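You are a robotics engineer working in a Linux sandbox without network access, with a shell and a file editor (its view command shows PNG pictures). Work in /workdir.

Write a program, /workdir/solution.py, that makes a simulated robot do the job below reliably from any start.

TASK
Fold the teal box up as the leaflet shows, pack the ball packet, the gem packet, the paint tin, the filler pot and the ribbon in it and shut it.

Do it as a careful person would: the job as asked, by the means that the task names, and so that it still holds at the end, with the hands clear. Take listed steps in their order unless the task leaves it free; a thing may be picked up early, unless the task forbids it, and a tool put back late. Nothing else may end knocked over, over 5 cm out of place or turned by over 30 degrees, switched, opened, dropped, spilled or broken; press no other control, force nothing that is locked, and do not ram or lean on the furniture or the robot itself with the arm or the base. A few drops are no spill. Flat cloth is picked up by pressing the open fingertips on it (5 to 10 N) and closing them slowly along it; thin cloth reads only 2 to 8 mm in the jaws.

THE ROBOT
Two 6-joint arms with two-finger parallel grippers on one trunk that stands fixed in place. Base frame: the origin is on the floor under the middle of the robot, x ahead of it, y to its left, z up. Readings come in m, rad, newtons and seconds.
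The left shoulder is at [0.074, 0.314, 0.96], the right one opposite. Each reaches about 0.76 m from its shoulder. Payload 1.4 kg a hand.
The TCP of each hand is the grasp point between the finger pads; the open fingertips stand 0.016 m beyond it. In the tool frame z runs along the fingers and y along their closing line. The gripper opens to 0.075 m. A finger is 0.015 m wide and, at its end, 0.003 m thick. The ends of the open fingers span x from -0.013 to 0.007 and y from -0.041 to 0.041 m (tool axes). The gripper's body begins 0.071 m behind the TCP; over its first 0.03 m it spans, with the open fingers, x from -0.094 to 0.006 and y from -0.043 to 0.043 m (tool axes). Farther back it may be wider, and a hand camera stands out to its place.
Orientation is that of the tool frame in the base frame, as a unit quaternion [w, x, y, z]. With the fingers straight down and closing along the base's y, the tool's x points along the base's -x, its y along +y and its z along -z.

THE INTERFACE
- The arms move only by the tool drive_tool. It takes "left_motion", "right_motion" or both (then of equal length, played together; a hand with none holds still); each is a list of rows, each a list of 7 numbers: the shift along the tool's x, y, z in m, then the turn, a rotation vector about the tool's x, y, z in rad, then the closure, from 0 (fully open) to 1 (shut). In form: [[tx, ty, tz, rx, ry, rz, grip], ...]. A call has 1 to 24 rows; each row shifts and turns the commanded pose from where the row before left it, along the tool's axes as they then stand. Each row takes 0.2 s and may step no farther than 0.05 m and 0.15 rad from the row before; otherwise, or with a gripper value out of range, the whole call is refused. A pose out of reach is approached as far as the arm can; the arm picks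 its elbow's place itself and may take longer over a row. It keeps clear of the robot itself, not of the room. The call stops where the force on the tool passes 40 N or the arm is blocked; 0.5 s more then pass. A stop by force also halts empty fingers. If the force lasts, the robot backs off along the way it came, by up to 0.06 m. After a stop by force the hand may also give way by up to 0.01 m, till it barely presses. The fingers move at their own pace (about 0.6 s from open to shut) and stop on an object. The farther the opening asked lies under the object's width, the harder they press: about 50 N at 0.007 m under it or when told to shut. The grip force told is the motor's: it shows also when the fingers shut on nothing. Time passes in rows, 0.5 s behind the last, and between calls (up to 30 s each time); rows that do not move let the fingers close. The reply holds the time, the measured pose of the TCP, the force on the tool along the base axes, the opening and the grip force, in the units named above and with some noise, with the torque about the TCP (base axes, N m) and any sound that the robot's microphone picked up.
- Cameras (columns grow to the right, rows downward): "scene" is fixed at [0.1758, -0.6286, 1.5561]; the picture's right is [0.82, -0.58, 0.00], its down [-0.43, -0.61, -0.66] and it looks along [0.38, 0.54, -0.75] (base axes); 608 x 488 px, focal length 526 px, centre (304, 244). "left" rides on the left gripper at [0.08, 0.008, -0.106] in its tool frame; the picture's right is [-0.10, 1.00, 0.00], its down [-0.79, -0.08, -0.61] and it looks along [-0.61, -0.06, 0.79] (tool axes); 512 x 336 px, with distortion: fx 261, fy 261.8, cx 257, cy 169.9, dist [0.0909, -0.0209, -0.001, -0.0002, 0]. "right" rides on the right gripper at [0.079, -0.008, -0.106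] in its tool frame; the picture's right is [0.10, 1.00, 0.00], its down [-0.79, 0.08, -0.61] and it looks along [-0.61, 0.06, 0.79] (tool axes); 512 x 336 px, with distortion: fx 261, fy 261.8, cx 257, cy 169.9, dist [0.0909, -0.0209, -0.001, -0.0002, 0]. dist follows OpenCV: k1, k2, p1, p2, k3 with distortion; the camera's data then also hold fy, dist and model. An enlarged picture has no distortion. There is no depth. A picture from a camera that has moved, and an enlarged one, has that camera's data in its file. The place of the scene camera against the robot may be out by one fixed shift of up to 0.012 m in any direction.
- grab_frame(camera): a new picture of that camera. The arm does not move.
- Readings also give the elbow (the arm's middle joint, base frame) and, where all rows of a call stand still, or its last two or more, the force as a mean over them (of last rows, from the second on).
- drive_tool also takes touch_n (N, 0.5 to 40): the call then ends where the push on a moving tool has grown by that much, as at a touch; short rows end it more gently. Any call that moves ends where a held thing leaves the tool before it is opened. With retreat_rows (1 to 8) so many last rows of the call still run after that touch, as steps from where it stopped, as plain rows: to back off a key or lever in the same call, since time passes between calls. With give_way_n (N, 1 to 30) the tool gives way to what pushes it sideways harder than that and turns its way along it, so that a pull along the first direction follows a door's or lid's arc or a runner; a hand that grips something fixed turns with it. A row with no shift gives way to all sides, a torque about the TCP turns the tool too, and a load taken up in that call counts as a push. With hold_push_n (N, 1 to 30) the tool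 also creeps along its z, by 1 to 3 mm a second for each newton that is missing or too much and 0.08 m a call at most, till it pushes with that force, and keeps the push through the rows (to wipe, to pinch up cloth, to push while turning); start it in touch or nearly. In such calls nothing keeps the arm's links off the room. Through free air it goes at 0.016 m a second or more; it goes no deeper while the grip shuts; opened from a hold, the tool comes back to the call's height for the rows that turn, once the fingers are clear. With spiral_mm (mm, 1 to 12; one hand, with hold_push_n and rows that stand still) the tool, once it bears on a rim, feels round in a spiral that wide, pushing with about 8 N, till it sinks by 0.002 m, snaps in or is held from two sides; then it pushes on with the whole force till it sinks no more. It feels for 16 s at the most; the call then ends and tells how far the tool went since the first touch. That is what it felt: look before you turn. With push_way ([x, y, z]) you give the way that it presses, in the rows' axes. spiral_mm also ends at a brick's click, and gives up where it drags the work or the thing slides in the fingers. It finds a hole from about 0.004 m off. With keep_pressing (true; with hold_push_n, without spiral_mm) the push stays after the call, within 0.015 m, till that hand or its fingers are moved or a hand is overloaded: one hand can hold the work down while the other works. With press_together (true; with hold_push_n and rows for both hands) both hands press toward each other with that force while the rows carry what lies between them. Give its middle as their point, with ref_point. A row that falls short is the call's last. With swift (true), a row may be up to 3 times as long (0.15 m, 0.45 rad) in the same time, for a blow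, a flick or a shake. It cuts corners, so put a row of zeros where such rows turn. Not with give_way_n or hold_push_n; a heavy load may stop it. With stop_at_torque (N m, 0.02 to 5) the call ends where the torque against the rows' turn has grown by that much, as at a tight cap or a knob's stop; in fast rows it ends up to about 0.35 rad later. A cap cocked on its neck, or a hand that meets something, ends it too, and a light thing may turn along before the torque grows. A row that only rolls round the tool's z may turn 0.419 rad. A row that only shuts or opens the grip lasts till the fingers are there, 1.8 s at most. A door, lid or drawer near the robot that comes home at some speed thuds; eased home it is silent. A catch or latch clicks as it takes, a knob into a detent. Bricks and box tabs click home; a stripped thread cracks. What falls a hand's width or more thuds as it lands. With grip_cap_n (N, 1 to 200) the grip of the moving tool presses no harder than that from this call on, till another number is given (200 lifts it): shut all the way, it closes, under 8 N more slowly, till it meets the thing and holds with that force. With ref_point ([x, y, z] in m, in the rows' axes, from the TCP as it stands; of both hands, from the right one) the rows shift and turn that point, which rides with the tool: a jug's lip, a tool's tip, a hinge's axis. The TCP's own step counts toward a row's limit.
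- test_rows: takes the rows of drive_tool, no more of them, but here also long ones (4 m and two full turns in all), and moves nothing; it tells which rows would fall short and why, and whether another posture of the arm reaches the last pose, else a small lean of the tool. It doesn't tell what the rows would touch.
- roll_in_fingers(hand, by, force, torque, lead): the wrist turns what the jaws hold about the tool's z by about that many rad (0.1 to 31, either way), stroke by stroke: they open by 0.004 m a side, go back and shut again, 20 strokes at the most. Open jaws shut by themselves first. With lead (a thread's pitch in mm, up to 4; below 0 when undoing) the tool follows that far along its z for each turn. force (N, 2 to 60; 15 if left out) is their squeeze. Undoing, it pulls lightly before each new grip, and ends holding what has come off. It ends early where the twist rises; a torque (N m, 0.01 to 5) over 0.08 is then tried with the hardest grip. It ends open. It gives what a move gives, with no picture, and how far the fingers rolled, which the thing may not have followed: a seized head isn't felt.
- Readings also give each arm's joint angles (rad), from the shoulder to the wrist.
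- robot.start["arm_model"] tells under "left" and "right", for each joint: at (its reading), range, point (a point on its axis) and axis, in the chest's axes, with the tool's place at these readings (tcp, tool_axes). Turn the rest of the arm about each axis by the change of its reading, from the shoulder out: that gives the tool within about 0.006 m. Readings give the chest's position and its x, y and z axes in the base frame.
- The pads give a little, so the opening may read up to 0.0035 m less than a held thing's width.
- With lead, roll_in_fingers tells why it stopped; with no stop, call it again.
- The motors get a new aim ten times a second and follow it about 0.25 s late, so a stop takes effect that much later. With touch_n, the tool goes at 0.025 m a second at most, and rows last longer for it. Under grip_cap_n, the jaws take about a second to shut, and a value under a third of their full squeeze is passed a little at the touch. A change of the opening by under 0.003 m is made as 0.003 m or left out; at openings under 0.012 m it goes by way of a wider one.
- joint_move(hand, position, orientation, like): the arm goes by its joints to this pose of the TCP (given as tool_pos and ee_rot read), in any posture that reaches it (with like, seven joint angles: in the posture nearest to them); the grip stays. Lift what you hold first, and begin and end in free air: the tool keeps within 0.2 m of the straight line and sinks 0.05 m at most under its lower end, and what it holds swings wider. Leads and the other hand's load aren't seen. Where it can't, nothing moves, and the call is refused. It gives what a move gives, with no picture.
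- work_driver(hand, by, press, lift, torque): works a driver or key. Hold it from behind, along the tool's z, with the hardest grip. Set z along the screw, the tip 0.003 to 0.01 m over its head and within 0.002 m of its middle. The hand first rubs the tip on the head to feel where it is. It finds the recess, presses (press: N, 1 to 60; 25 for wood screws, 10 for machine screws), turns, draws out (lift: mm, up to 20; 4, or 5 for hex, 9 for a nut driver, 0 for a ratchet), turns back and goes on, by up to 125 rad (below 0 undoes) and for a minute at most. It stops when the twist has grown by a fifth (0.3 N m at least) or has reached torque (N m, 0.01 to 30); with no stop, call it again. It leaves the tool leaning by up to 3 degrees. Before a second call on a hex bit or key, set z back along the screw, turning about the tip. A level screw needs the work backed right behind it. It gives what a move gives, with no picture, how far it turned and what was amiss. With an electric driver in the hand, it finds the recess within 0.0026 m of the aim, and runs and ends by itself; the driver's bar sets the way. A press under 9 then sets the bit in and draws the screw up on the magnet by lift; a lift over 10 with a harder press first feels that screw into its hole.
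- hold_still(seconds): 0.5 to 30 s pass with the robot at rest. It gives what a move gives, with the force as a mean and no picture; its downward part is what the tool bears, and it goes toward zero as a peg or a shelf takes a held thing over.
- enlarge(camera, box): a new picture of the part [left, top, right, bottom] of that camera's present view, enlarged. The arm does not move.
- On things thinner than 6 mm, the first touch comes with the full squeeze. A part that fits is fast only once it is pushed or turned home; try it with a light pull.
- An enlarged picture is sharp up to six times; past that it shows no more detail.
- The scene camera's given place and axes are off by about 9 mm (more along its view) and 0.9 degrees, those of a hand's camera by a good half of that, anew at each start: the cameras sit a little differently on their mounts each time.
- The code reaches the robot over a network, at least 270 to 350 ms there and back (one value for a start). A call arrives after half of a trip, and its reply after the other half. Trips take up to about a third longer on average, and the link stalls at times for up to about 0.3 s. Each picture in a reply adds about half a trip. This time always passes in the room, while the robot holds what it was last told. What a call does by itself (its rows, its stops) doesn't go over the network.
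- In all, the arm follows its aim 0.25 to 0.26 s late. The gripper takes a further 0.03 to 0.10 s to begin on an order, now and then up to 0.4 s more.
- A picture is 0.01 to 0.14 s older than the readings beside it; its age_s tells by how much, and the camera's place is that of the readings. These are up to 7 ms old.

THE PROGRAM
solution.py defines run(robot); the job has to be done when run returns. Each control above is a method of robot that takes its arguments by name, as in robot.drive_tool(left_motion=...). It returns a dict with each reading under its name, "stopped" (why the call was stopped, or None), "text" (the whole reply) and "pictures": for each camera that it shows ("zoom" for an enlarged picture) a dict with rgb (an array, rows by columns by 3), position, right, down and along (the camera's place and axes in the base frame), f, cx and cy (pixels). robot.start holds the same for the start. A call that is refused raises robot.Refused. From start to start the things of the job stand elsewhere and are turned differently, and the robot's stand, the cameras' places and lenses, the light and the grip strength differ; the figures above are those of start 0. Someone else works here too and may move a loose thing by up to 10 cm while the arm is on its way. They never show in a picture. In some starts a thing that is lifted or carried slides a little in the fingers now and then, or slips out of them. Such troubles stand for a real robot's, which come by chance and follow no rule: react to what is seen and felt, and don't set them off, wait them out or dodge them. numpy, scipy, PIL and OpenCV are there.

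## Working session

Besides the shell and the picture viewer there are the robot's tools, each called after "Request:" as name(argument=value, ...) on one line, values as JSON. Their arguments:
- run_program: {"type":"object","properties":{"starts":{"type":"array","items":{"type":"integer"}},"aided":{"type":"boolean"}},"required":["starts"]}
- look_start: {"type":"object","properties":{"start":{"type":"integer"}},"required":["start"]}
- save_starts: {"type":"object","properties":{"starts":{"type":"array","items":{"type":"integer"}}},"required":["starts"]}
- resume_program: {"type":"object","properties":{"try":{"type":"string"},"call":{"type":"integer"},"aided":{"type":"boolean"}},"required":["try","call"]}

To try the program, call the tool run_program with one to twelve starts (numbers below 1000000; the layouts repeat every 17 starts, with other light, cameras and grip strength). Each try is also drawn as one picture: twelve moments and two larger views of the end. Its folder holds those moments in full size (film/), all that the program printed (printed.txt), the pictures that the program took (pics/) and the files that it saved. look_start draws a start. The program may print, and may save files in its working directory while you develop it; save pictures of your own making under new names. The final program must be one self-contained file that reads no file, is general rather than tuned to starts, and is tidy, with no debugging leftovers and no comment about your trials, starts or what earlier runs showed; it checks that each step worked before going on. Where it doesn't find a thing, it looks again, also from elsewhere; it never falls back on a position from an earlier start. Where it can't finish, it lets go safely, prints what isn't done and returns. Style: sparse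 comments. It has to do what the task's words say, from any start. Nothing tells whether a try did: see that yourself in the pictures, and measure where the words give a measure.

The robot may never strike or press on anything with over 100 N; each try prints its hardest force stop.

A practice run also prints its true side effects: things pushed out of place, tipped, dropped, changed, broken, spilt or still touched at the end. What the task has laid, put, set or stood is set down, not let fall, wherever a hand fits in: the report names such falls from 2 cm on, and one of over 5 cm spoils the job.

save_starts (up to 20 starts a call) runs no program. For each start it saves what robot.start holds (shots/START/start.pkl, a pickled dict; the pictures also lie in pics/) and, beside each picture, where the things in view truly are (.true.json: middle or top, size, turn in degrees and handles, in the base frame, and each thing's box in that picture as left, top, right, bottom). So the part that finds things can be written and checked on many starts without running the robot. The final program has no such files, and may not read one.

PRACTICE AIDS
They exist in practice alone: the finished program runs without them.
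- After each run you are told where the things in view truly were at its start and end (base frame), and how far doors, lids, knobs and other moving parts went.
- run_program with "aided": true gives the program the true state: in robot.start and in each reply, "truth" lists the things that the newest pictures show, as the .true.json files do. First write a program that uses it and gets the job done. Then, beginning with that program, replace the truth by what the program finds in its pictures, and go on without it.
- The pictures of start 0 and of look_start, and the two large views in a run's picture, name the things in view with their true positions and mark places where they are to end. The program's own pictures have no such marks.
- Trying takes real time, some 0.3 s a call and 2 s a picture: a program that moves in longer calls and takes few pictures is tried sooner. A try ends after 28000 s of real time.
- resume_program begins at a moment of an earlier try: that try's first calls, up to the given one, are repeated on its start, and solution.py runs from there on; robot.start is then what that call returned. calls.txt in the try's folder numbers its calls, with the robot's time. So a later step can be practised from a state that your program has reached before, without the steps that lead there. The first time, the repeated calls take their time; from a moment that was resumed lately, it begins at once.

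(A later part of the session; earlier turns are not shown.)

View /workdir/pics/leaf.png

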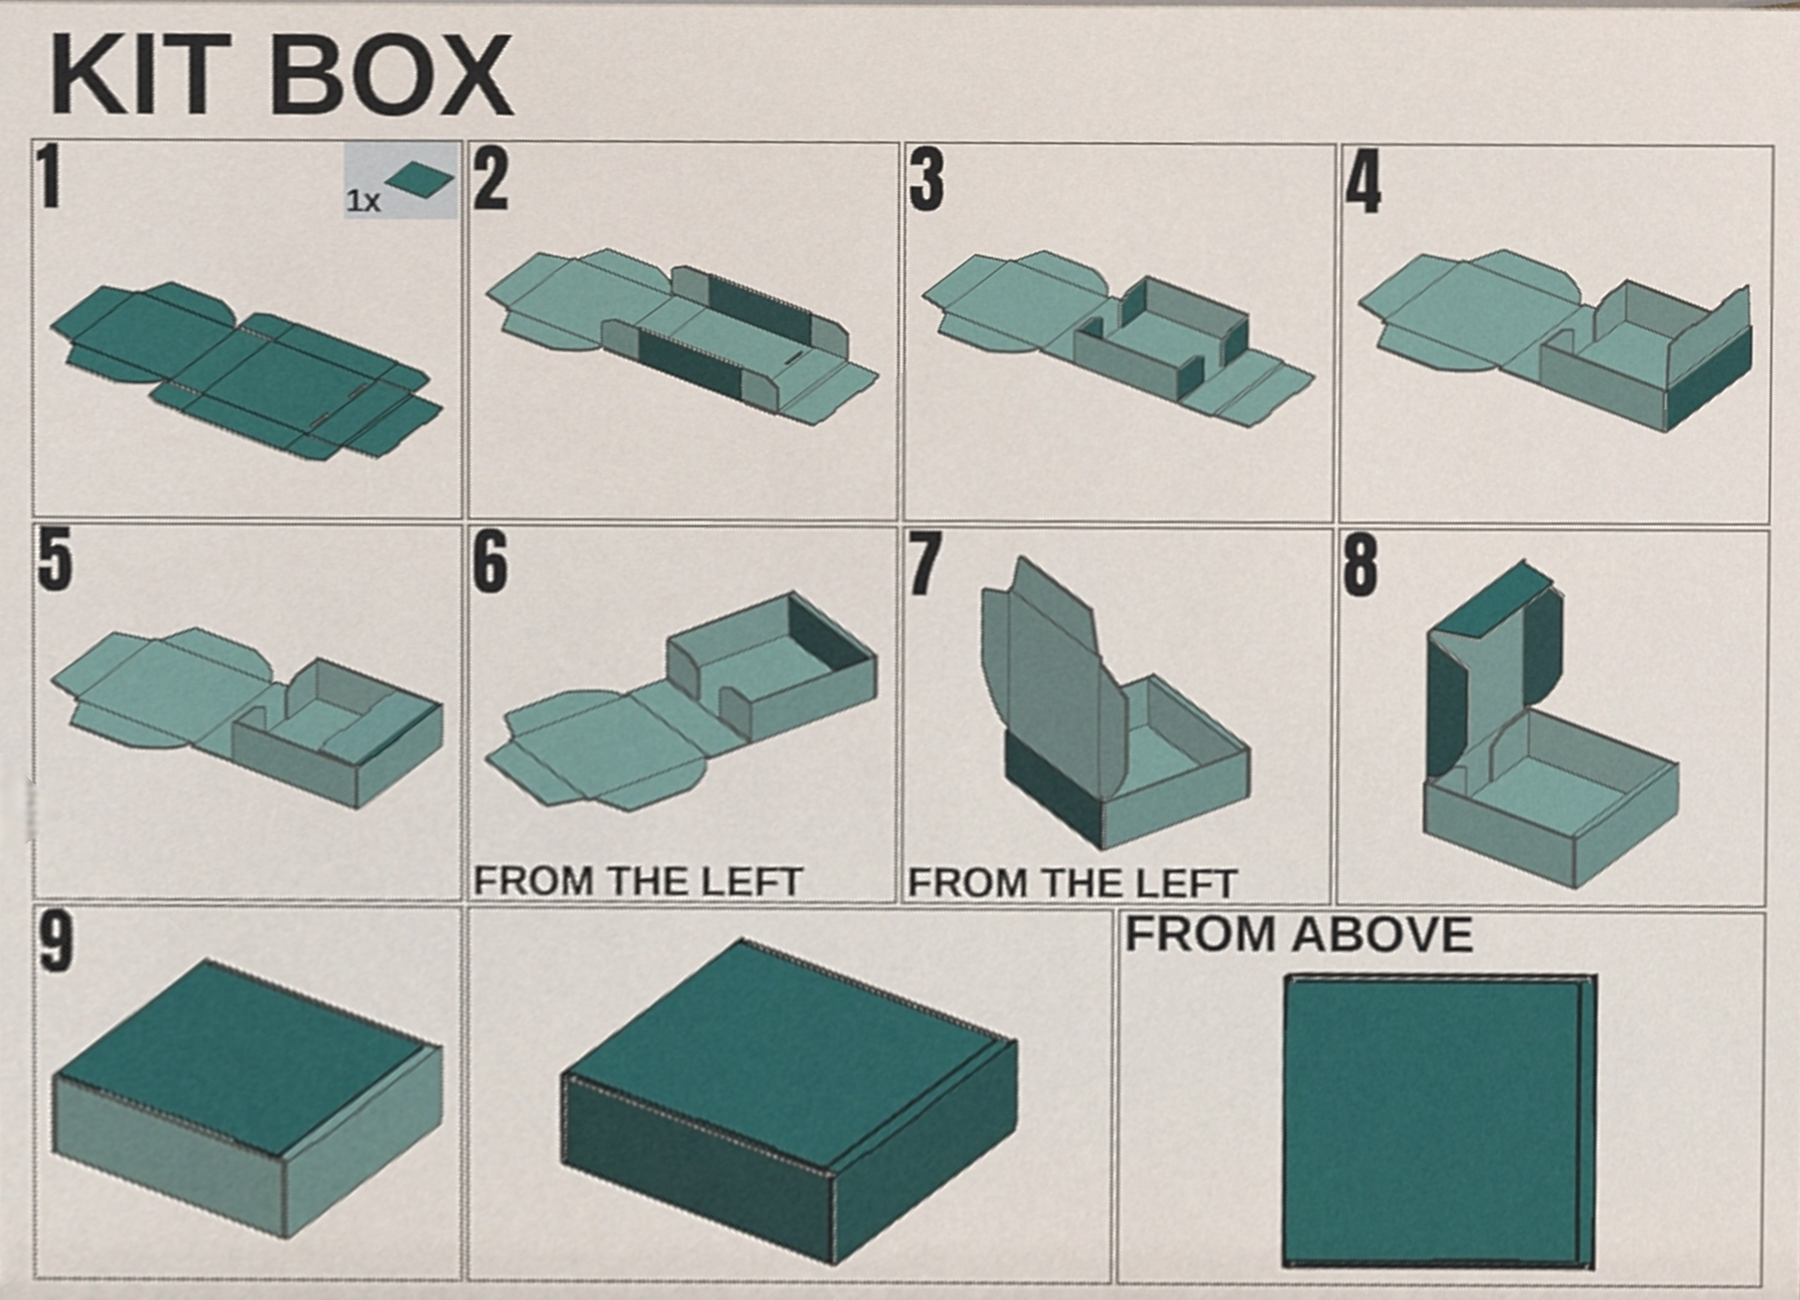

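View /workdir/pics/all_a.png

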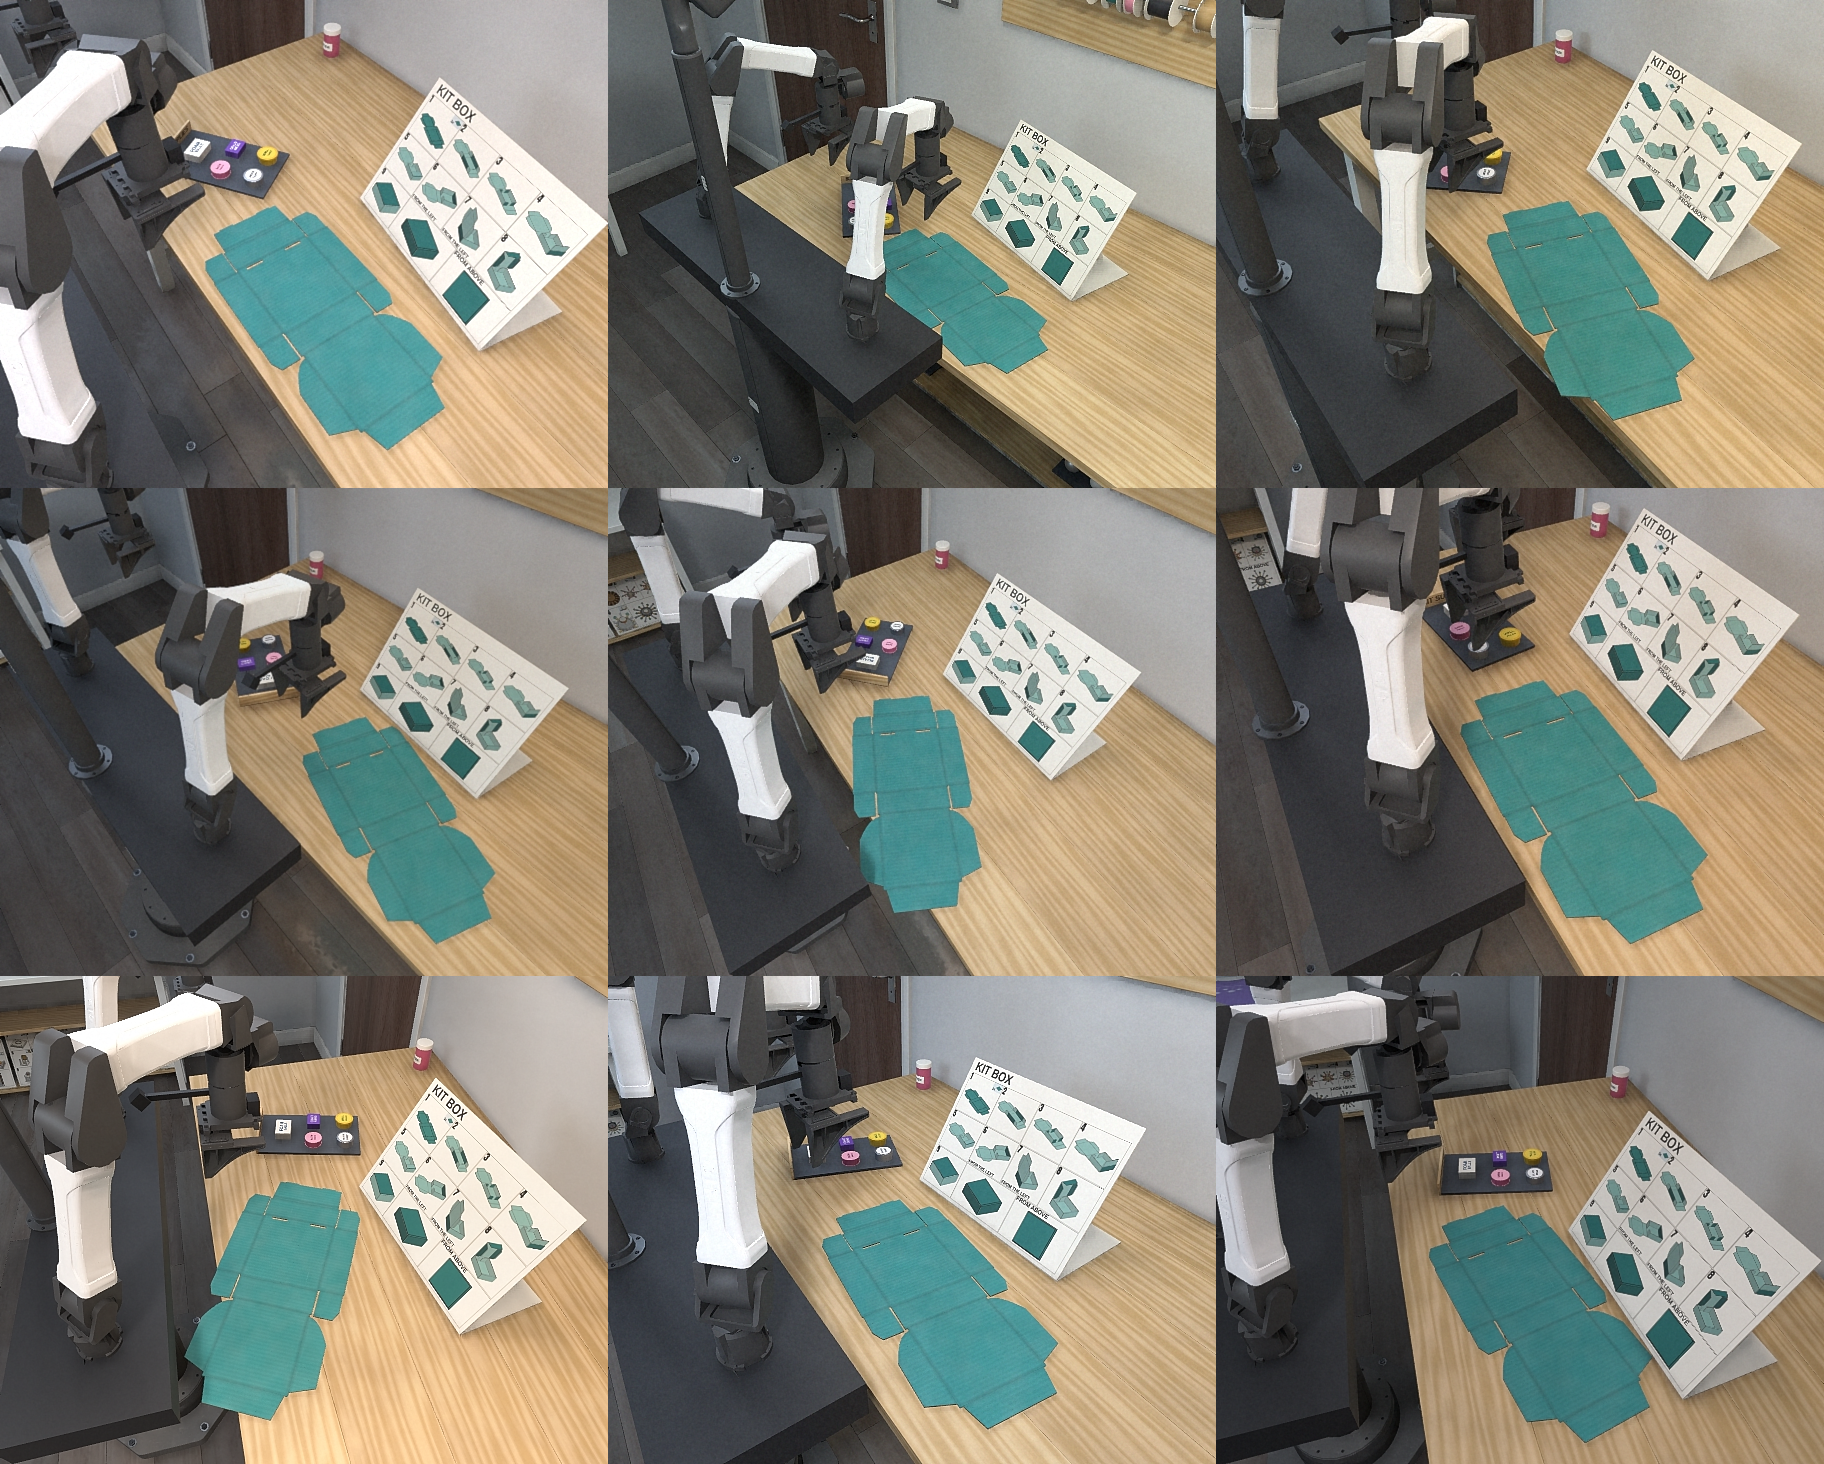

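View /workdir/pics/all_b.png

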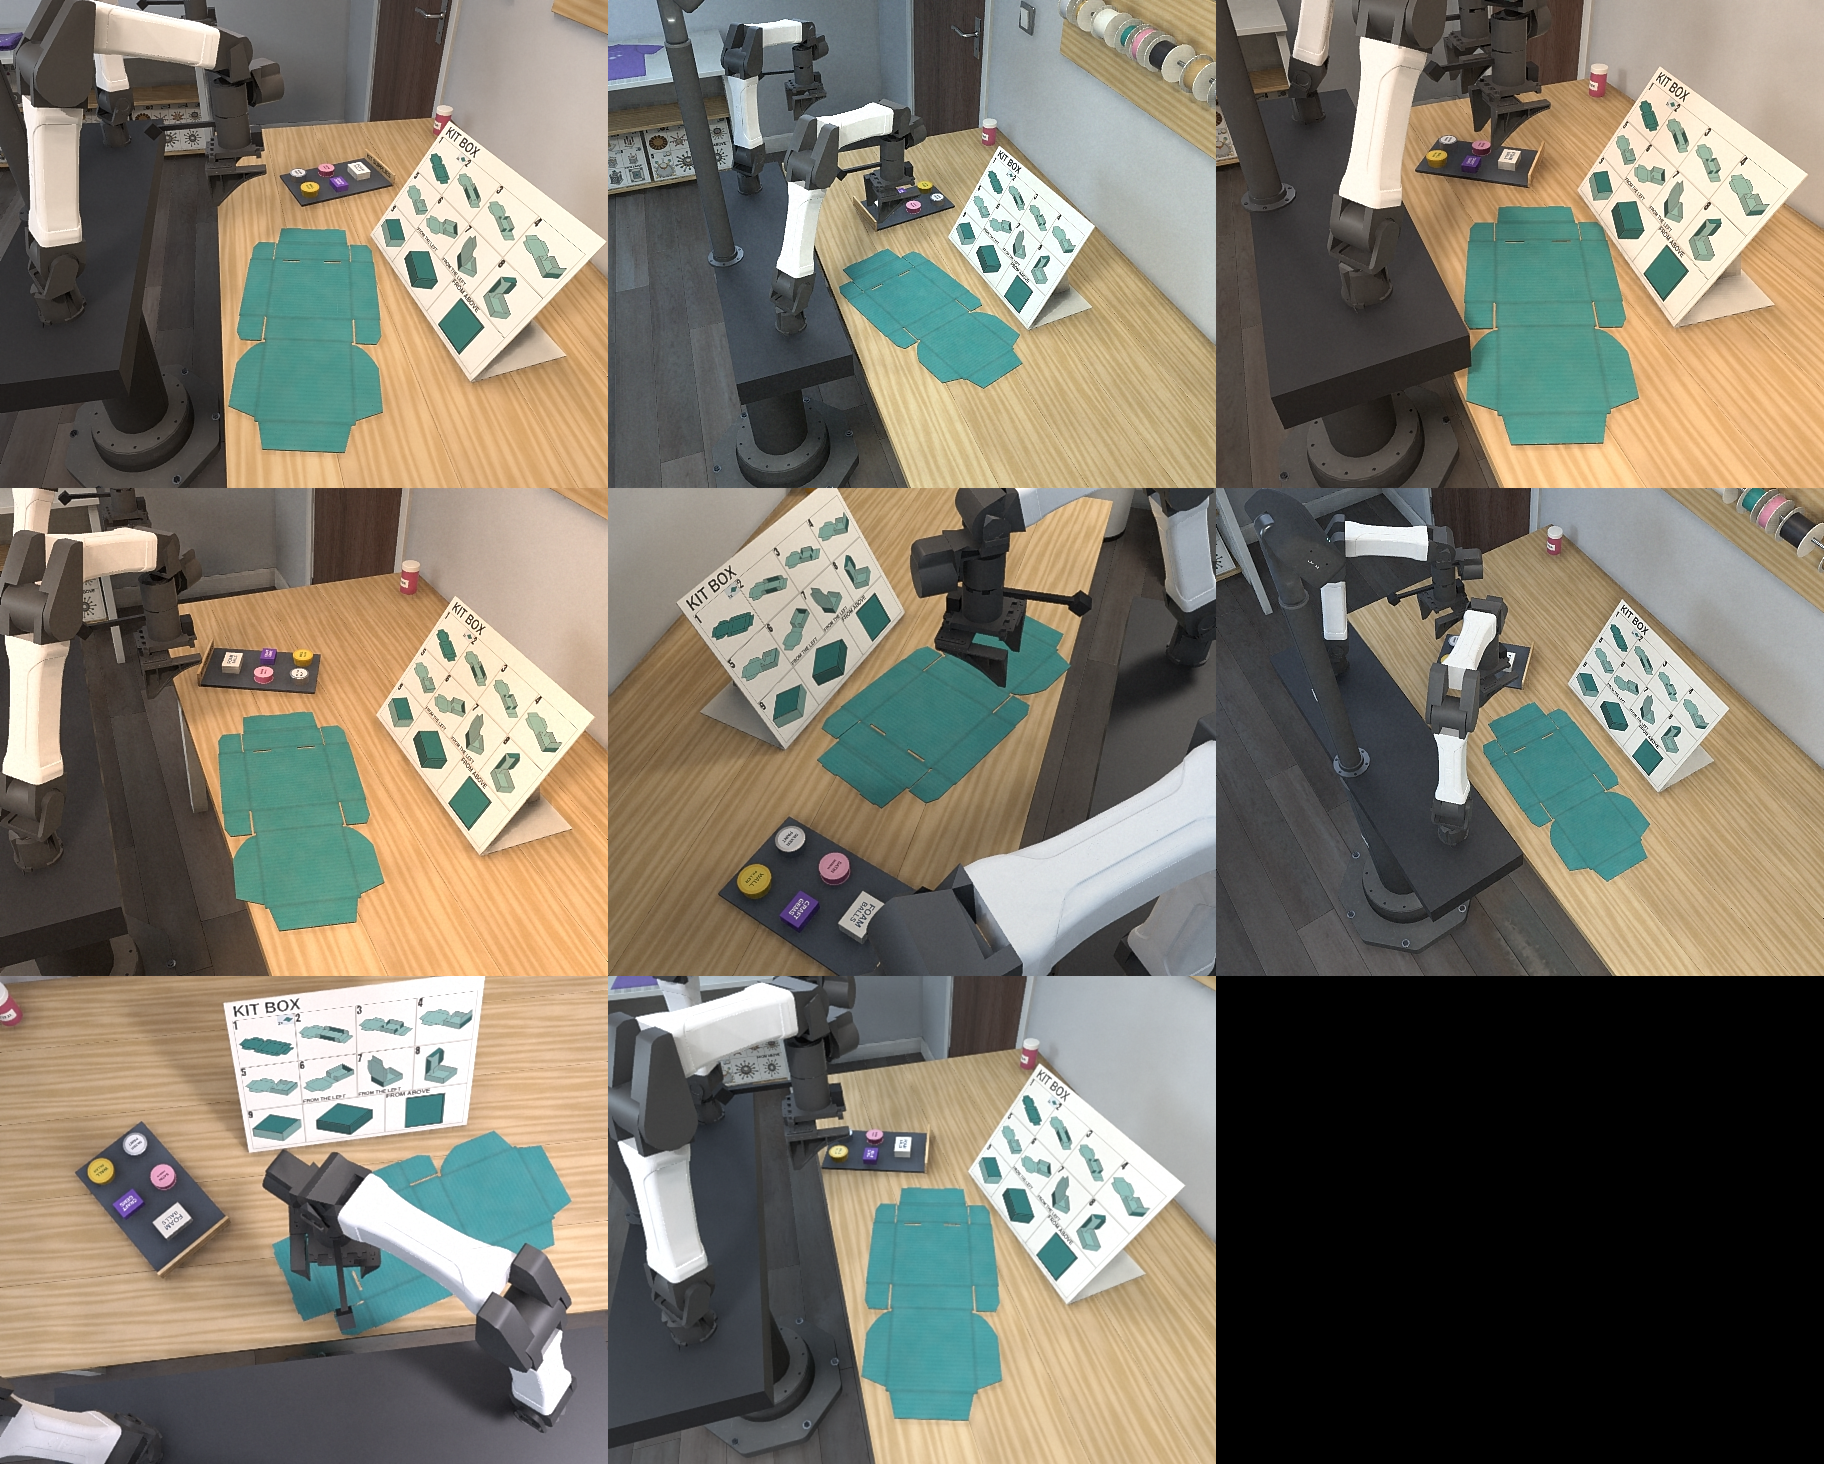

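```bash
cd /workdir; python3 - <<'E'
import json,pickle,numpy as np
names=set()
for i in range(17):
    T={}
    for c in ['scene','left','right']:
        for t in json.load(open(f'shots/{i}/pics/000_{c}.true.json'))['things']: T[t['name']]=t
    s=pickle.load(open(f'shots/{i}/start.pkl','rb'))
    names|=set(T)
    b=T['teal box']
    g=T.get('gem packet',{})
    print(i,b['centre'],b['size'],b['yaw'],'| gem',g.get('centre'),g.get('yaw'),'| cam',np.round(s['pictures']['scene']['position'],2),s['pictures']['scene']['f'],'R',s['right_tool_pos'],'L',s['left_tool_pos'], s['chest position'])
print(names)
# local geometry
acc={}
for i in range(17):
    T={}
    for c in ['scene','left','right']:
        for t in json.load(open(f'shots/{i}/pics/000_{c}.true.json'))['things']: T[t['name']]=t
    b=T['teal box'];a=np.radians(b['yaw']-180);R=np.array([[np.cos(a),-np.sin(a),0],[np.sin(a),np.cos(a),0],[0,0,1]])
    for n,t in T.items():
        if n.startswith('teal'):
            for k in ['centre','pivot','top']:
                if k in t: acc.setdefault((n,k),[]).append(R.T@(np.array(t[k])-b['centre']))
            if 'handles' in t: acc.setdefault((n,'h'),[]).append(R.T@(np.array(t['handles'][0])-b['centre']))
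        else: acc.setdefault((n,'size'),[]).append(t['size'])
for k,v in sorted(acc.items()): print(k,len(v),np.round(np.mean(v,0)*1000,1),np.round(np.std(v,0)*1000,1))
E
python3 -c "import mujoco" ; which gcc g++ cc; python3 -c "import matplotlib; print(matplotlib.__version__)"; python3 -V
```

```text
0 [0.507, -0.121, 0.741] [0.163, 0.173, 0.003] 179.0 | gem [0.605, 0.275, 0.757] 34.0 | cam [ 0.18 -0.63  1.56] 526.2 R [0.2645, -0.0655, 1.0069] L [0.2819, 0.5695, 0.9533] [-0.0001, 0.0001, 0.9601]
1 [0.382, -0.198, 0.741] [0.163, 0.173, 0.003] 170.0 | gem [0.49, 0.117, 0.757] -39.0 | cam [-0.54 -1.09  1.86] 670.4 R [0.3556, -0.1639, 0.9527] L [0.346, 0.191, 0.9522] [-0.0, 0.0, 0.9599]
2 [0.464, -0.191, 0.741] [0.163, 0.173, 0.003] 162.0 | gem [0.487, 0.253, 0.757] 47.0 | cam [-0.18 -0.91  1.64] 670.4 R [0.2683, -0.0496, 0.9743] L [0.3264, 0.2249, 0.9915] [0.0001, 0.0, 0.96]
3 [0.424, -0.391, 0.741] [0.163, 0.173, 0.003] 161.0 | gem [0.441, 0.13, 0.757] 152.0 | cam [-0.09 -0.75  1.63] 455.3 R [0.3263, -0.2202, 0.9532] L [0.2837, 0.4319, 0.9927] [-0.0001, 0.0002, 0.96]
4 [0.4, -0.189, 0.741] [0.163, 0.173, 0.003] 152.0 | gem [0.514, 0.231, 0.757] 132.0 | cam [ 0.12 -0.66  1.56] 412.5 R [0.264, -0.0659, 0.9975] L [0.3168, 0.2338, 0.9519] [0.0002, 0.0, 0.96]
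5 [0.358, -0.183, 0.741] [0.163, 0.173, 0.003] 176.0 | gem [0.437, 0.236, 0.757] 5.0 | cam [-0.   -0.73  1.46] 548.0 R [0.2591, -0.0791, 0.9777] L [0.3764, 0.1941, 0.9533] [0.0001, -0.0001, 0.9599]
6 [0.405, -0.108, 0.741] [0.163, 0.173, 0.003] 152.0 | gem [0.562, 0.296, 0.757] 75.0 | cam [ 0.29 -0.7   1.53] 465.0 R [0.2673, -0.0596, 1.0097] L [0.2699, 0.5788, 0.9519] [0.0, 0.0, 0.9599]
7 [0.4, -0.177, 0.741] [0.163, 0.173, 0.003] 173.0 | gem [0.511, 0.283, 0.757] 70.0 | cam [ 0.01 -0.77  1.37] 495.9 R [0.2627, -0.0699, 0.9811] L [0.3083, 0.2462, 1.0022] [-0.0002, -0.0, 0.96]
8 [0.463, -0.165, 0.741] [0.163, 0.173, 0.003] -168.0 | gem [0.528, 0.206, 0.757] 77.0 | cam [ 0.29 -0.8   1.47] 501.9 R [0.2611, -0.0774, 0.995] L [0.3253, 0.2201, 0.9533] [0.0001, 0.0, 0.96]
9 [0.48, -0.189, 0.741] [0.163, 0.173, 0.003] 168.0 | gem [0.617, 0.171, 0.757] -77.0 | cam [ 0.36 -0.89  1.41] 475.9 R [0.3108, -0.1199, 0.9527] L [0.2439, 0.4833, 1.0208] [-0.0001, -0.0, 0.9599]
10 [0.379, -0.173, 0.741] [0.163, 0.173, 0.003] -162.0 | gem [0.508, 0.269, 0.757] 98.0 | cam [-0.04 -1.41  1.88] 670.4 R [0.3157, -0.108, 0.9864] L [0.2341, 0.4976, 0.9922] [0.0, -0.0001, 0.9601]
11 [0.367, -0.236, 0.741] [0.163, 0.173, 0.003] 157.0 | gem [0.374, 0.14, 0.757] -128.0 | cam [ 0.02 -0.88  1.38] 542.6 R [0.3238, -0.0796, 0.9525] L [0.3599, 0.1616, 0.9525] [-0.0001, -0.0001, 0.96]
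12 [0.503, -0.131, 0.741] [0.163, 0.173, 0.003] 169.0 | gem [0.58, 0.272, 0.757] 65.0 | cam [ 0.21 -1.07  1.63] 670.4 R [0.2708, -0.03, 0.9525] L [0.2727, 0.5802, 0.9534] [-0.0002, -0.0, 0.96]
13 [0.465, -0.131, 0.741] [0.163, 0.173, 0.003] 157.0 | gem [0.515, 0.29, 0.757] 76.0 | cam [0.21 0.64 1.62] 670.4 R [0.3225, -0.0858, 0.9525] L [0.2239, 0.5, 1.0182] [0.0, -0.0001, 0.9601]
14 [0.4, -0.221, 0.741] [0.163, 0.173, 0.003] 176.0 | gem [0.415, 0.158, 0.757] -136.0 | cam [-0.23 -0.93  2.24] 670.4 R [0.2615, -0.0761, 0.9982] L [0.2912, 0.1636, 0.9974] [0.0001, -0.0, 0.96]
15 [0.363, -0.133, 0.741] [0.163, 0.173, 0.003] -164.0 | gem [0.483, 0.331, 0.757] 125.0 | cam [0.09 0.04 1.9 ] 649.4 R [0.272, -0.0079, 0.9523] L [0.2291, 0.6053, 0.9531] [0.0001, -0.0, 0.9599]
16 [0.497, -0.162, 0.741] [0.163, 0.173, 0.003] 164.0 | gem [0.429, 0.17, 0.757] -109.0 | cam [ 0.31 -0.75  1.51] 456.0 R [0.2614, -0.0778, 1.0126] L [0.2845, 0.1741, 1.0136] [0.0, -0.0, 0.9599]
{'gem packet', 'teal box right front ear', 'teal box inner wall', 'teal box left front ear', 'paint tin', 'teal box wall top', 'teal box right back ear', 'teal box left side', 'teal box inside', 'teal box front wall', 'teal box right side', 'teal box', 'teal box right lid wing', 'ribbon', 'teal box lid', 'teal box back wall', 'supplies board', 'filler pot', 'ball packet'}
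('ball packet', 'size') 17 [58. 40. 21.] [0. 0. 0.]
('filler pot', 'size') 17 [48. 48. 21.] [0. 0. 0.]
('gem packet', 'size') 17 [46. 34. 18.] [0. 0. 0.]
('paint tin', 'size') 17 [45. 45. 21.] [0. 0. 0.]
('ribbon', 'size') 17 [44. 44. 18.] [0. 0. 0.]
('supplies board', 'size') 9 [160. 270.  36.] [0. 0. 0.]
('teal box', 'centre') 17 [0. 0. 0.] [0. 0. 0.]
('teal box back wall', 'centre') 15 [   0.2 -113.3    0. ] [0.6 0.4 0. ]
('teal box back wall', 'pivot') 15 [  0.4 -86.6   0. ] [0.4 0.3 0. ]
('teal box front wall', 'centre') 17 [ -0.4 113.2   0. ] [0.5 0.4 0. ]
('teal box front wall', 'pivot') 17 [-0.3 86.6  0. ] [0.6 0.3 0. ]
('teal box inner wall', 'centre') 16 [ -0.6 172.6   0. ] [0.8 0.4 0. ]
('teal box inner wall', 'h') 16 [ -0.6 190.8   0. ] [1.  0.4 0. ]
('teal box inner wall', 'pivot') 16 [ -0.4 146.4   0. ] [0.9 0.3 0. ]
('teal box inside', 'top') 17 [ 0.1 -1.6  2. ] [0.4 0.5 0. ]
('teal box left front ear', 'centre') 10 [107.4 113.2   0. ] [0.5 0.6 0. ]
('teal box left front ear', 'h') 10 [ 96.9 135.7   0. ] [0.5 0.5 0. ]
('teal box left front ear', 'pivot') 10 [108.3  83.7   0. ] [0.5 0.7 0. ]
('teal box left side', 'centre') 9 [108.1   0.6   0. ] [0.3 0.4 0. ]
('teal box left side', 'pivot') 9 [81.6  0.2  0. ] [0.5 0.5 0. ]
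('teal box lid', 'centre') 2 [   0.6 -220.9    0. ] [1.4 0.  0. ]
('teal box lid', 'pivot') 2 [   0.5 -139.4    0. ] [1.2 0.1 0. ]
('teal box right back ear', 'centre') 16 [-107.9 -112.8    0. ] [0.7 0.6 0. ]
('teal box right back ear', 'h') 16 [-103.3 -135.5    0. ] [0.9 0.5 0. ]
('teal box right back ear', 'pivot') 16 [-108.5  -83.5    0. ] [0.5 0.6 0. ]
('teal box right front ear', 'centre') 17 [-108.4  112.2    0. ] [0.7 0.7 0. ]
('teal box right front ear', 'h') 17 [-104.2  134.9    0. ] [0.7 0.6 0. ]
('teal box right front ear', 'pivot') 17 [-109.    82.7    0. ] [0.4 0.6 0. ]
('teal box right lid wing', 'centre') 8 [ -97.  -224.9    0. ] [1.4 0.6 0. ]
('teal box right lid wing', 'h') 8 [-113.1 -237.4    0. ] [1.6 0.9 0. ]
('teal box right lid wing', 'pivot') 8 [ -76.3 -221.4    0. ] [1.4 0.8 0. ]
('teal box right side', 'centre') 17 [-108.3   -0.3    0. ] [0.3 0.6 0. ]
('teal box right side', 'pivot') 17 [-81.4  -0.3   0. ] [0.3 0.6 0. ]
('teal box wall top', 'centre') 17 [ -0.4 143.3   0. ] [0.8 0.3 0. ]
('teal box wall top', 'pivot') 17 [ -0.3 139.6   0. ] [0.7 0.5 0. ]
Python 3.13.15which: no gcc in (/usr/local/sbin:/usr/local/bin:/usr/sbin:/usr/bin:/sbin:/bin)
which: no g++ in (/usr/local/sbin:/usr/local/bin:/usr/sbin:/usr/bin:/sbin:/bin)
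which: no cc in (/usr/local/sbin:/usr/local/bin:/usr/sbin:/usr/bin:/sbin:/bin)
Traceback (most recent call last):
  File "<string>", line 1, in <module>
    import matplotlib; print(matplotlib.__version__)
    ^^^^^^^^^^^^^^^^^
ModuleNotFoundError: No module named 'matplotlib'
```

View /workdir/runs/002_start0/film.png

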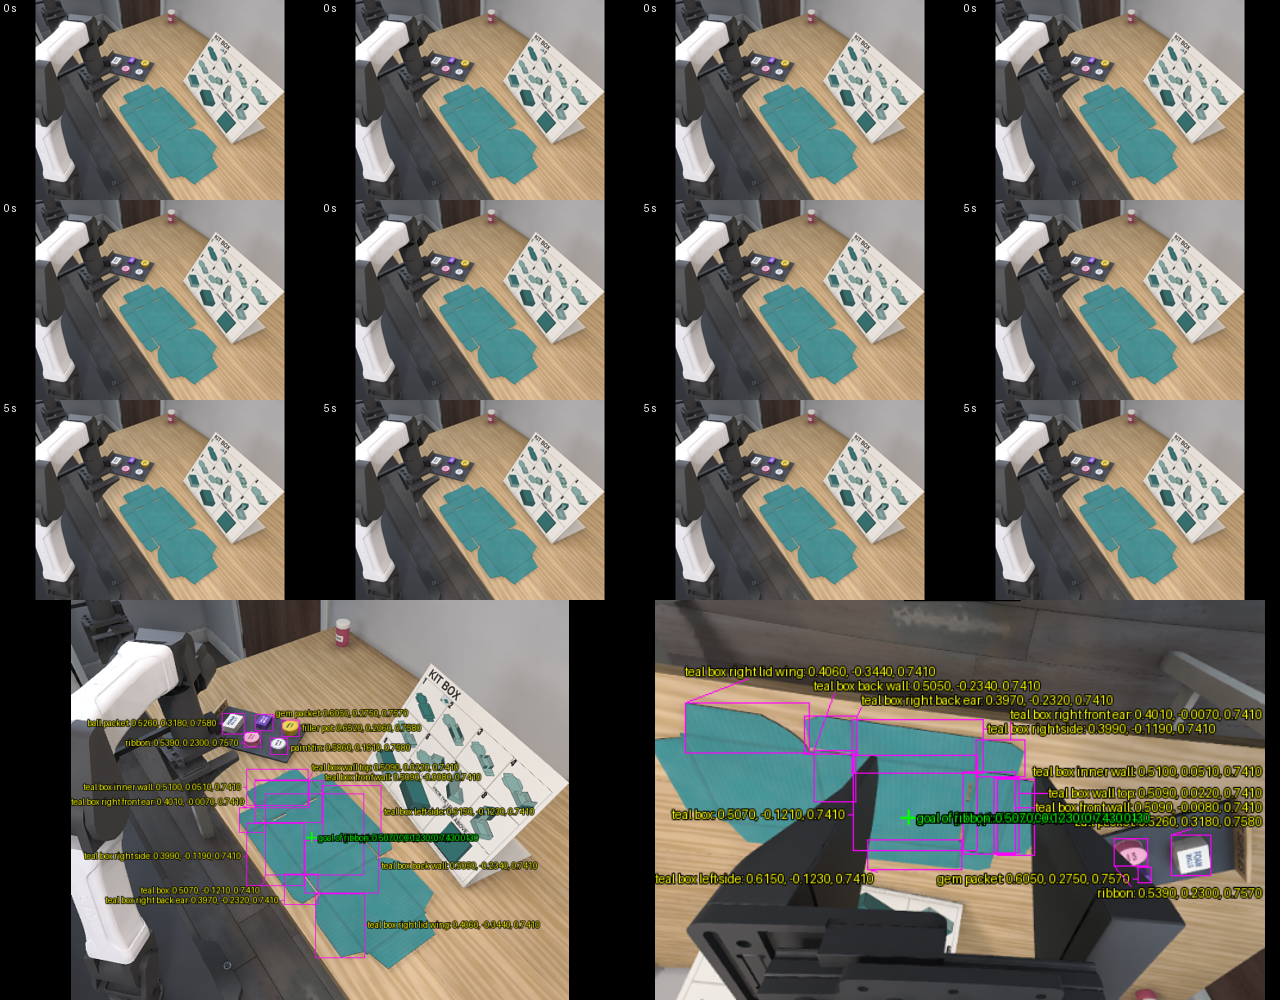

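```bash
cd /workdir
cat > solution.py <<'E'
import numpy as np, pickle, time
from scipy.spatial.transform import Rotation as Ro
from PIL import Image
def pose(r,h):
    q=r[h+'_ee_rot']; return np.array(r[h+'_tool_pos']),Ro.from_quat([q[1],q[2],q[3],q[0]])
def run(robot):
    r=robot.start
    def zoom(name,p,half):
        c=robot.start['pictures']['scene']; d=np.array(p)-c['position']; z=d@c['along']
        u=c['cx']+c['f']*(d@c['right'])/z; v=c['cy']+c['f']*(d@c['down'])/z
        q=robot.enlarge(camera='scene',box=[int(u-half*1.25),int(v-half),int(u+half*1.25),int(v+half)])
        Image.fromarray(q['pictures']['zoom']['rgb']).save(name+'.png')
    t0=time.time()
    r=robot.drive_tool(right_motion=[[0,0,0,0,0,0,0]]); print(r['text'],r.keys(),r['pictures'].keys(),time.time()-t0)
    for i in range(2):
        r=robot.drive_tool(right_motion=[[0,0,0,0,0,0,0]]); print(r['t'],r['right_tool_pos'],r['right_ee_rot'],r['right_ft_force'],time.time()-t0)
    r=robot.drive_tool(right_motion=[[-.03,-.02,.015,0,0,0,0]]*6); print(r['text'])
    for i in range(2):
        r=robot.drive_tool(right_motion=[[0,0,0,0,0,0,0]]); print(r['t'],r['right_tool_pos'],r['right_ee_rot'],r['right_ft_force'],time.time()-t0)
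    for d in [(0.002,0,0)]*4+[(-.002,0,0)]*4+[(0,0,.002)]*5+[(0,0,-.002)]*8+[(0,.002,0)]*4+[(0,-.002,0)]*4:
        r=robot.drive_tool(right_motion=[[*d,0,0,0,0]]); print(d,r['t'],r['right_tool_pos'],r['right_ee_rot'],r['right_ft_force'],round(time.time()-t0,1))
    zoom('g0',np.array(r['right_tool_pos'])+[0,0,.06],85)
    for k in range(3):
        r=robot.drive_tool(right_motion=[[0,0,0,0,0,.125,1 if k==1 else 0]]*6); print(r['t'],r['right_tool_pos'],r['right_ee_rot'],r['right_ft_force'],r['right_joint angles'],r['right_gripper_width'])
        zoom(f'g{k+1}',np.array(r['right_tool_pos'])+[0,0,.06],85)
    r=robot.drive_tool(right_motion=[[0,0,0,0,0,-.14,1]]*22); print(r['t'],r['right_tool_pos'],r['right_ee_rot'],r['right_ft_force'],r['right_joint angles'],r['right_gripper_width'])
    zoom('g4',np.array(r['right_tool_pos'])+[0,0,.06],85)
    r=robot.grab_frame(camera='right')
    print(robot.test_rows(right_motion=[[-.5,0,0,0,0,0,1]])['text'])
E
python3 - <<'E'
import cv2,numpy as np,json
d='/workdir/runs/002_start0/'
c=json.load(open(d+'pics/006_zoom.json'));im=cv2.imread(d+'z5.png')
K=np.array([[c['f'],0,c['cx']],[0,c['f'],c['cy']],[0,0,1]]);R=np.array([c['right'],c['down'],c['along']])
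# plane homography from box frame, refined on crease crossings
src=np.float32([[-81.5,86.5],[81.5,86.5],[81.5,-86.5],[-81.5,-86.5]])
a=np.radians(-1);Rz=np.array([[np.cos(a),-np.sin(a),0],[np.sin(a),np.cos(a),0],[0,0,1]])
P=(Rz@np.c_[src/1000,np.zeros(4)].T).T+[.507,-.121,.743]
uv=(K@R@(P-c['position']).T).T;uv=uv[:,:2]/uv[:,2:]
s=3
dst=np.float32([[(y+400)*s,(x+170)*s] for x,y in src])
H=cv2.getPerspectiveTransform(np.float32(uv),dst)
o=cv2.warpPerspective(im,H,(640*s,340*s),flags=cv2.INTER_CUBIC)
cv2.imwrite('/workdir/pics/blank.png',o)
E
```

```text
(no output)
```

Request:
run_program(starts=[0], aided=true)

```text
start 0: the program ran to its end; ended at 56 s after 46 calls; force stops 0; side effects: none; picture: runs/003_start0/film.png
truly, at the start (base frame, m): teal box middle [0.507, -0.121, 0.741], turned 179.0 degrees; ball packet middle [0.526, 0.318, 0.758], turned 34.0 degrees; teal box inside top [0.507, -0.123, 0.743], turned 179.0 degrees; gem packet middle [0.605, 0.275, 0.757], turned 34.0 degrees; paint tin middle [0.586, 0.161, 0.758], turned 34.0 degrees; filler pot middle [0.652, 0.206, 0.758], turned 34.0 degrees; ribbon middle [0.539, 0.23, 0.757], turned 34.0 degrees; teal box right side middle [0.399, -0.119, 0.741], turned to -0.0 degrees (shut 90.0, open 0.0); teal box right front ear middle [0.401, -0.007, 0.741], turned to -0.0 degrees (shut 90.0, open 0.0); teal box right back ear middle [0.397, -0.232, 0.741], turned to 0.0 degrees (shut 90.0, open 0.0); teal box front wall middle [0.509, -0.008, 0.741], turned to -0.0 degrees (shut 90.0, open 0.0); teal box wall top middle [0.509, 0.022, 0.741], turned to -0.0 degrees (shut 90.0, open 0.0); teal box inner wall middle [0.51, 0.051, 0.741], turned to -0.0 degrees (shut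 90.0, open 0.0); teal box back wall middle [0.505, -0.234, 0.741], turned to -0.0 degrees (shut 90.0, open 0.0); teal box right lid wing middle [0.406, -0.344, 0.741], turned to 0.0 degrees (shut 90.0, open 0.0); teal box left side middle [0.615, -0.123, 0.741], turned to -0.0 degrees (shut 90.0, open 0.0)
truly, at the end (base frame, m): teal box middle [0.507, -0.121, 0.741], turned 179.0 degrees; teal box inside top [0.507, -0.123, 0.743], turned 179.0 degrees; paint tin middle [0.586, 0.161, 0.758], turned 34.0 degrees; ribbon middle [0.539, 0.23, 0.757], turned 34.0 degrees; teal box right back ear middle [0.397, -0.232, 0.741], turned to 0.0 degrees (shut 90.0, open 0.0); teal box back wall middle [0.505, -0.234, 0.741], turned to -0.0 degrees (shut 90.0, open 0.0); teal box right side middle [0.399, -0.119, 0.741], turned to -0.0 degrees (shut 90.0, open 0.0); teal box right lid wing middle [0.406, -0.344, 0.741], turned to 0.0 degrees (shut 90.0, open 0.0); teal box lid middle [0.503, -0.342, 0.741], turned to 0.0 degrees (shut 90.0, open 0.0); teal box left back ear middle [0.613, -0.235, 0.741], turned to 0.0 degrees (shut 90.0, open 0.0); teal box left side middle [0.615, -0.123, 0.741], turned to -0.0 degrees (shut 90.0, open 0.0); teal box right front ear middle [0.401, -0.007, 0.741], turned to -0.0 degrees (shut 90.0, open 0.0); teal box front wall middle [0.509, -0.008, 0.741], turned to -0.0 degrees (shut 90.0, open 0.0); teal box wall top middle [0.509, 0.022, 0.741], turned to -0.0 degrees (shut 90.0, open 0.0); teal box left lid wing middle [0.601, -0.347, 0.741], turned to 0.0 degrees (shut 90.0, open 0.0); teal box left front ear middle [0.617, -0.01, 0.741], turned to -0.0 degrees (shut 90.0, open 0.0)
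truly, parts that move: teal box right side turns from 90 (shut) to 0 (open) degrees: -0 at the start, -0 to -0 on the way, -0 at the end; teal box right front ear turns from 90 (shut) to 0 (open) degrees: -0 at the start, -0 to -0 on the way, -0 at the end; teal box right back ear turns from 90 (shut) to 0 (open) degrees: 0 at the start, 0 to 0 on the way, 0 at the end; teal box front wall turns from 90 (shut) to 0 (open) degrees: -0 at the start, -0 to -0 on the way, -0 at the end; teal box wall top turns from 90 (shut) to 0 (open) degrees: -0 at the start, -0 to -0 on the way, -0 at the end; teal box inner wall turns from 90 (shut) to 0 (open) degrees: -0 at the start, -0 to -0 on the way, -0 at the end; teal box back wall turns from 90 (shut) to 0 (open) degrees: -0 at the start, -0 to -0 on the way, -0 at the end; teal box right lid wing turns from 90 (shut) to 0 (open) degrees: 0 at the start, 0 to 0 on the way, 0 at the end
.0, 0.3] 13.6
(0, 0, 0.002) 20.1 [0.4453, -0.1846, 0.9129] [0.003, -0.001, 1.0, 0.001] [-0.5, 0.9, 0.6] 14.3
(0, 0, 0.002) 21.2 [0.4442, -0.1853, 0.9095] [0.001, -0.001, 1.0, 0.0] [-2.4, -0.6, 1.0] 15.0
(0, 0, 0.002) 22.3 [0.4445, -0.1853, 0.9078] [0.002, -0.001, 1.0, 0.0] [1.1, 0.5, 0.4] 15.7
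(0, 0, -0.002) 23.4 [0.4446, -0.1853, 0.9085] [0.001, -0.001, 1.0, 0.0] [-4.2, -0.9, -2.1] 16.6
(0, 0, -0.002) 24.5 [0.4445, -0.1852, 0.9095] [0.002, -0.001, 1.0, 0.0] [-2.1, 0.3, -0.1] 17.3
(0, 0, -0.002) 25.6 [0.4447, -0.1855, 0.9114] [0.002, -0.001, 1.0, 0.0] [-2.1, -1.3, -1.8] 18.0
(0, 0, -0.002) 26.7 [0.4451, -0.1851, 0.9147] [0.002, -0.001, 1.0, 0.0] [-3.6, -0.5, -0.5] 18.8
(0, 0, -0.002) 27.8 [0.4451, -0.1853, 0.9165] [0.002, -0.001, 1.0, 0.0] [-1.6, -0.2, -1.2] 19.6
(0, 0, -0.002) 28.9 [0.445, -0.1859, 0.9181] [0.001, -0.001, 1.0, 0.0] [-6.8, -1.6, -3.0] 20.5
(0, 0, -0.002) 30.0 [0.4451, -0.1841, 0.9205] [0.003, -0.002, 1.0, 0.0] [-0.6, 0.7, 0.6] 21.2
(0, 0, -0.002) 31.1 [0.4448, -0.1843, 0.9234] [0.002, -0.002, 1.0, 0.0] [-5.3, -2.0, -1.9] 22.0
(0, 0.002, 0) 32.3 [0.4447, -0.1838, 0.9231] [0.002, -0.003, 1.0, 0.0] [-6.7, -1.8, -2.4] 22.9
(0, 0.002, 0) 33.4 [0.4448, -0.1829, 0.9234] [0.002, -0.003, 1.0, 0.0] [-1.8, 0.0, -0.1] 23.8
(0, 0.002, 0) 34.5 [0.4447, -0.1805, 0.9235] [0.002, -0.003, 1.0, 0.0] [-3.4, -2.3, -2.1] 24.9
(0, 0.002, 0) 35.6 [0.4446, -0.1793, 0.923] [0.002, -0.003, 1.0, 0.0] [2.4, -0.1, -0.2] 25.9
(0, -0.002, 0) 36.7 [0.4454, -0.1799, 0.9229] [0.003, -0.003, 1.0, 0.001] [-0.6, 0.6, 0.8] 26.7
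(0, -0.002, 0) 37.8 [0.4455, -0.181, 0.9228] [0.002, -0.002, 1.0, 0.0] [-1.0, -0.5, -0.3] 27.5
(0, -0.002, 0) 38.9 [0.4455, -0.182, 0.9232] [0.002, -0.002, 1.0, 0.0] [2.2, 1.2, 0.9] 28.2
(0, -0.002, 0) 40.0 [0.4461, -0.1835, 0.9227] [0.002, -0.002, 1.0, 0.0] [-0.8, 0.3, 0.0] 29.2
42.9 [0.4453, -0.1841, 0.9208] [-0.002, 0.362, 0.932, 0.001] [4.5, 1.0, 0.9] [0.202, 0.628, 0.0, 1.234, 1.283, 1.567, 0.942] 0.0749
45.7 [0.4454, -0.1844, 0.9198] [-0.003, 0.679, 0.734, -0.002] [1.8, 0.6, 0.1] [0.182, 0.501, 0.0, 1.435, 1.213, 1.567, 1.674] 0.0
48.1 [0.4452, -0.1866, 0.92] [-0.005, 0.802, 0.598, -0.001] [2.0, 0.5, -0.4] [0.185, 0.436, 0.0, 1.531, 1.18, 1.564, 2.046] 0.0749
54.5 [0.4454, -0.1861, 0.9208] [0.0, -0.567, 0.824, 0.003] [7.4, 3.0, 1.7] [0.367, 0.644, 0.0, 1.206, 1.293, 1.564, -0.841] 0.0
right hand would fall short: row 1 (row 1: joint 4 at its end (1 is at the shoulder); short by 0.421 m and 0.0 rad; no clear posture reaches the last pose from here)
```

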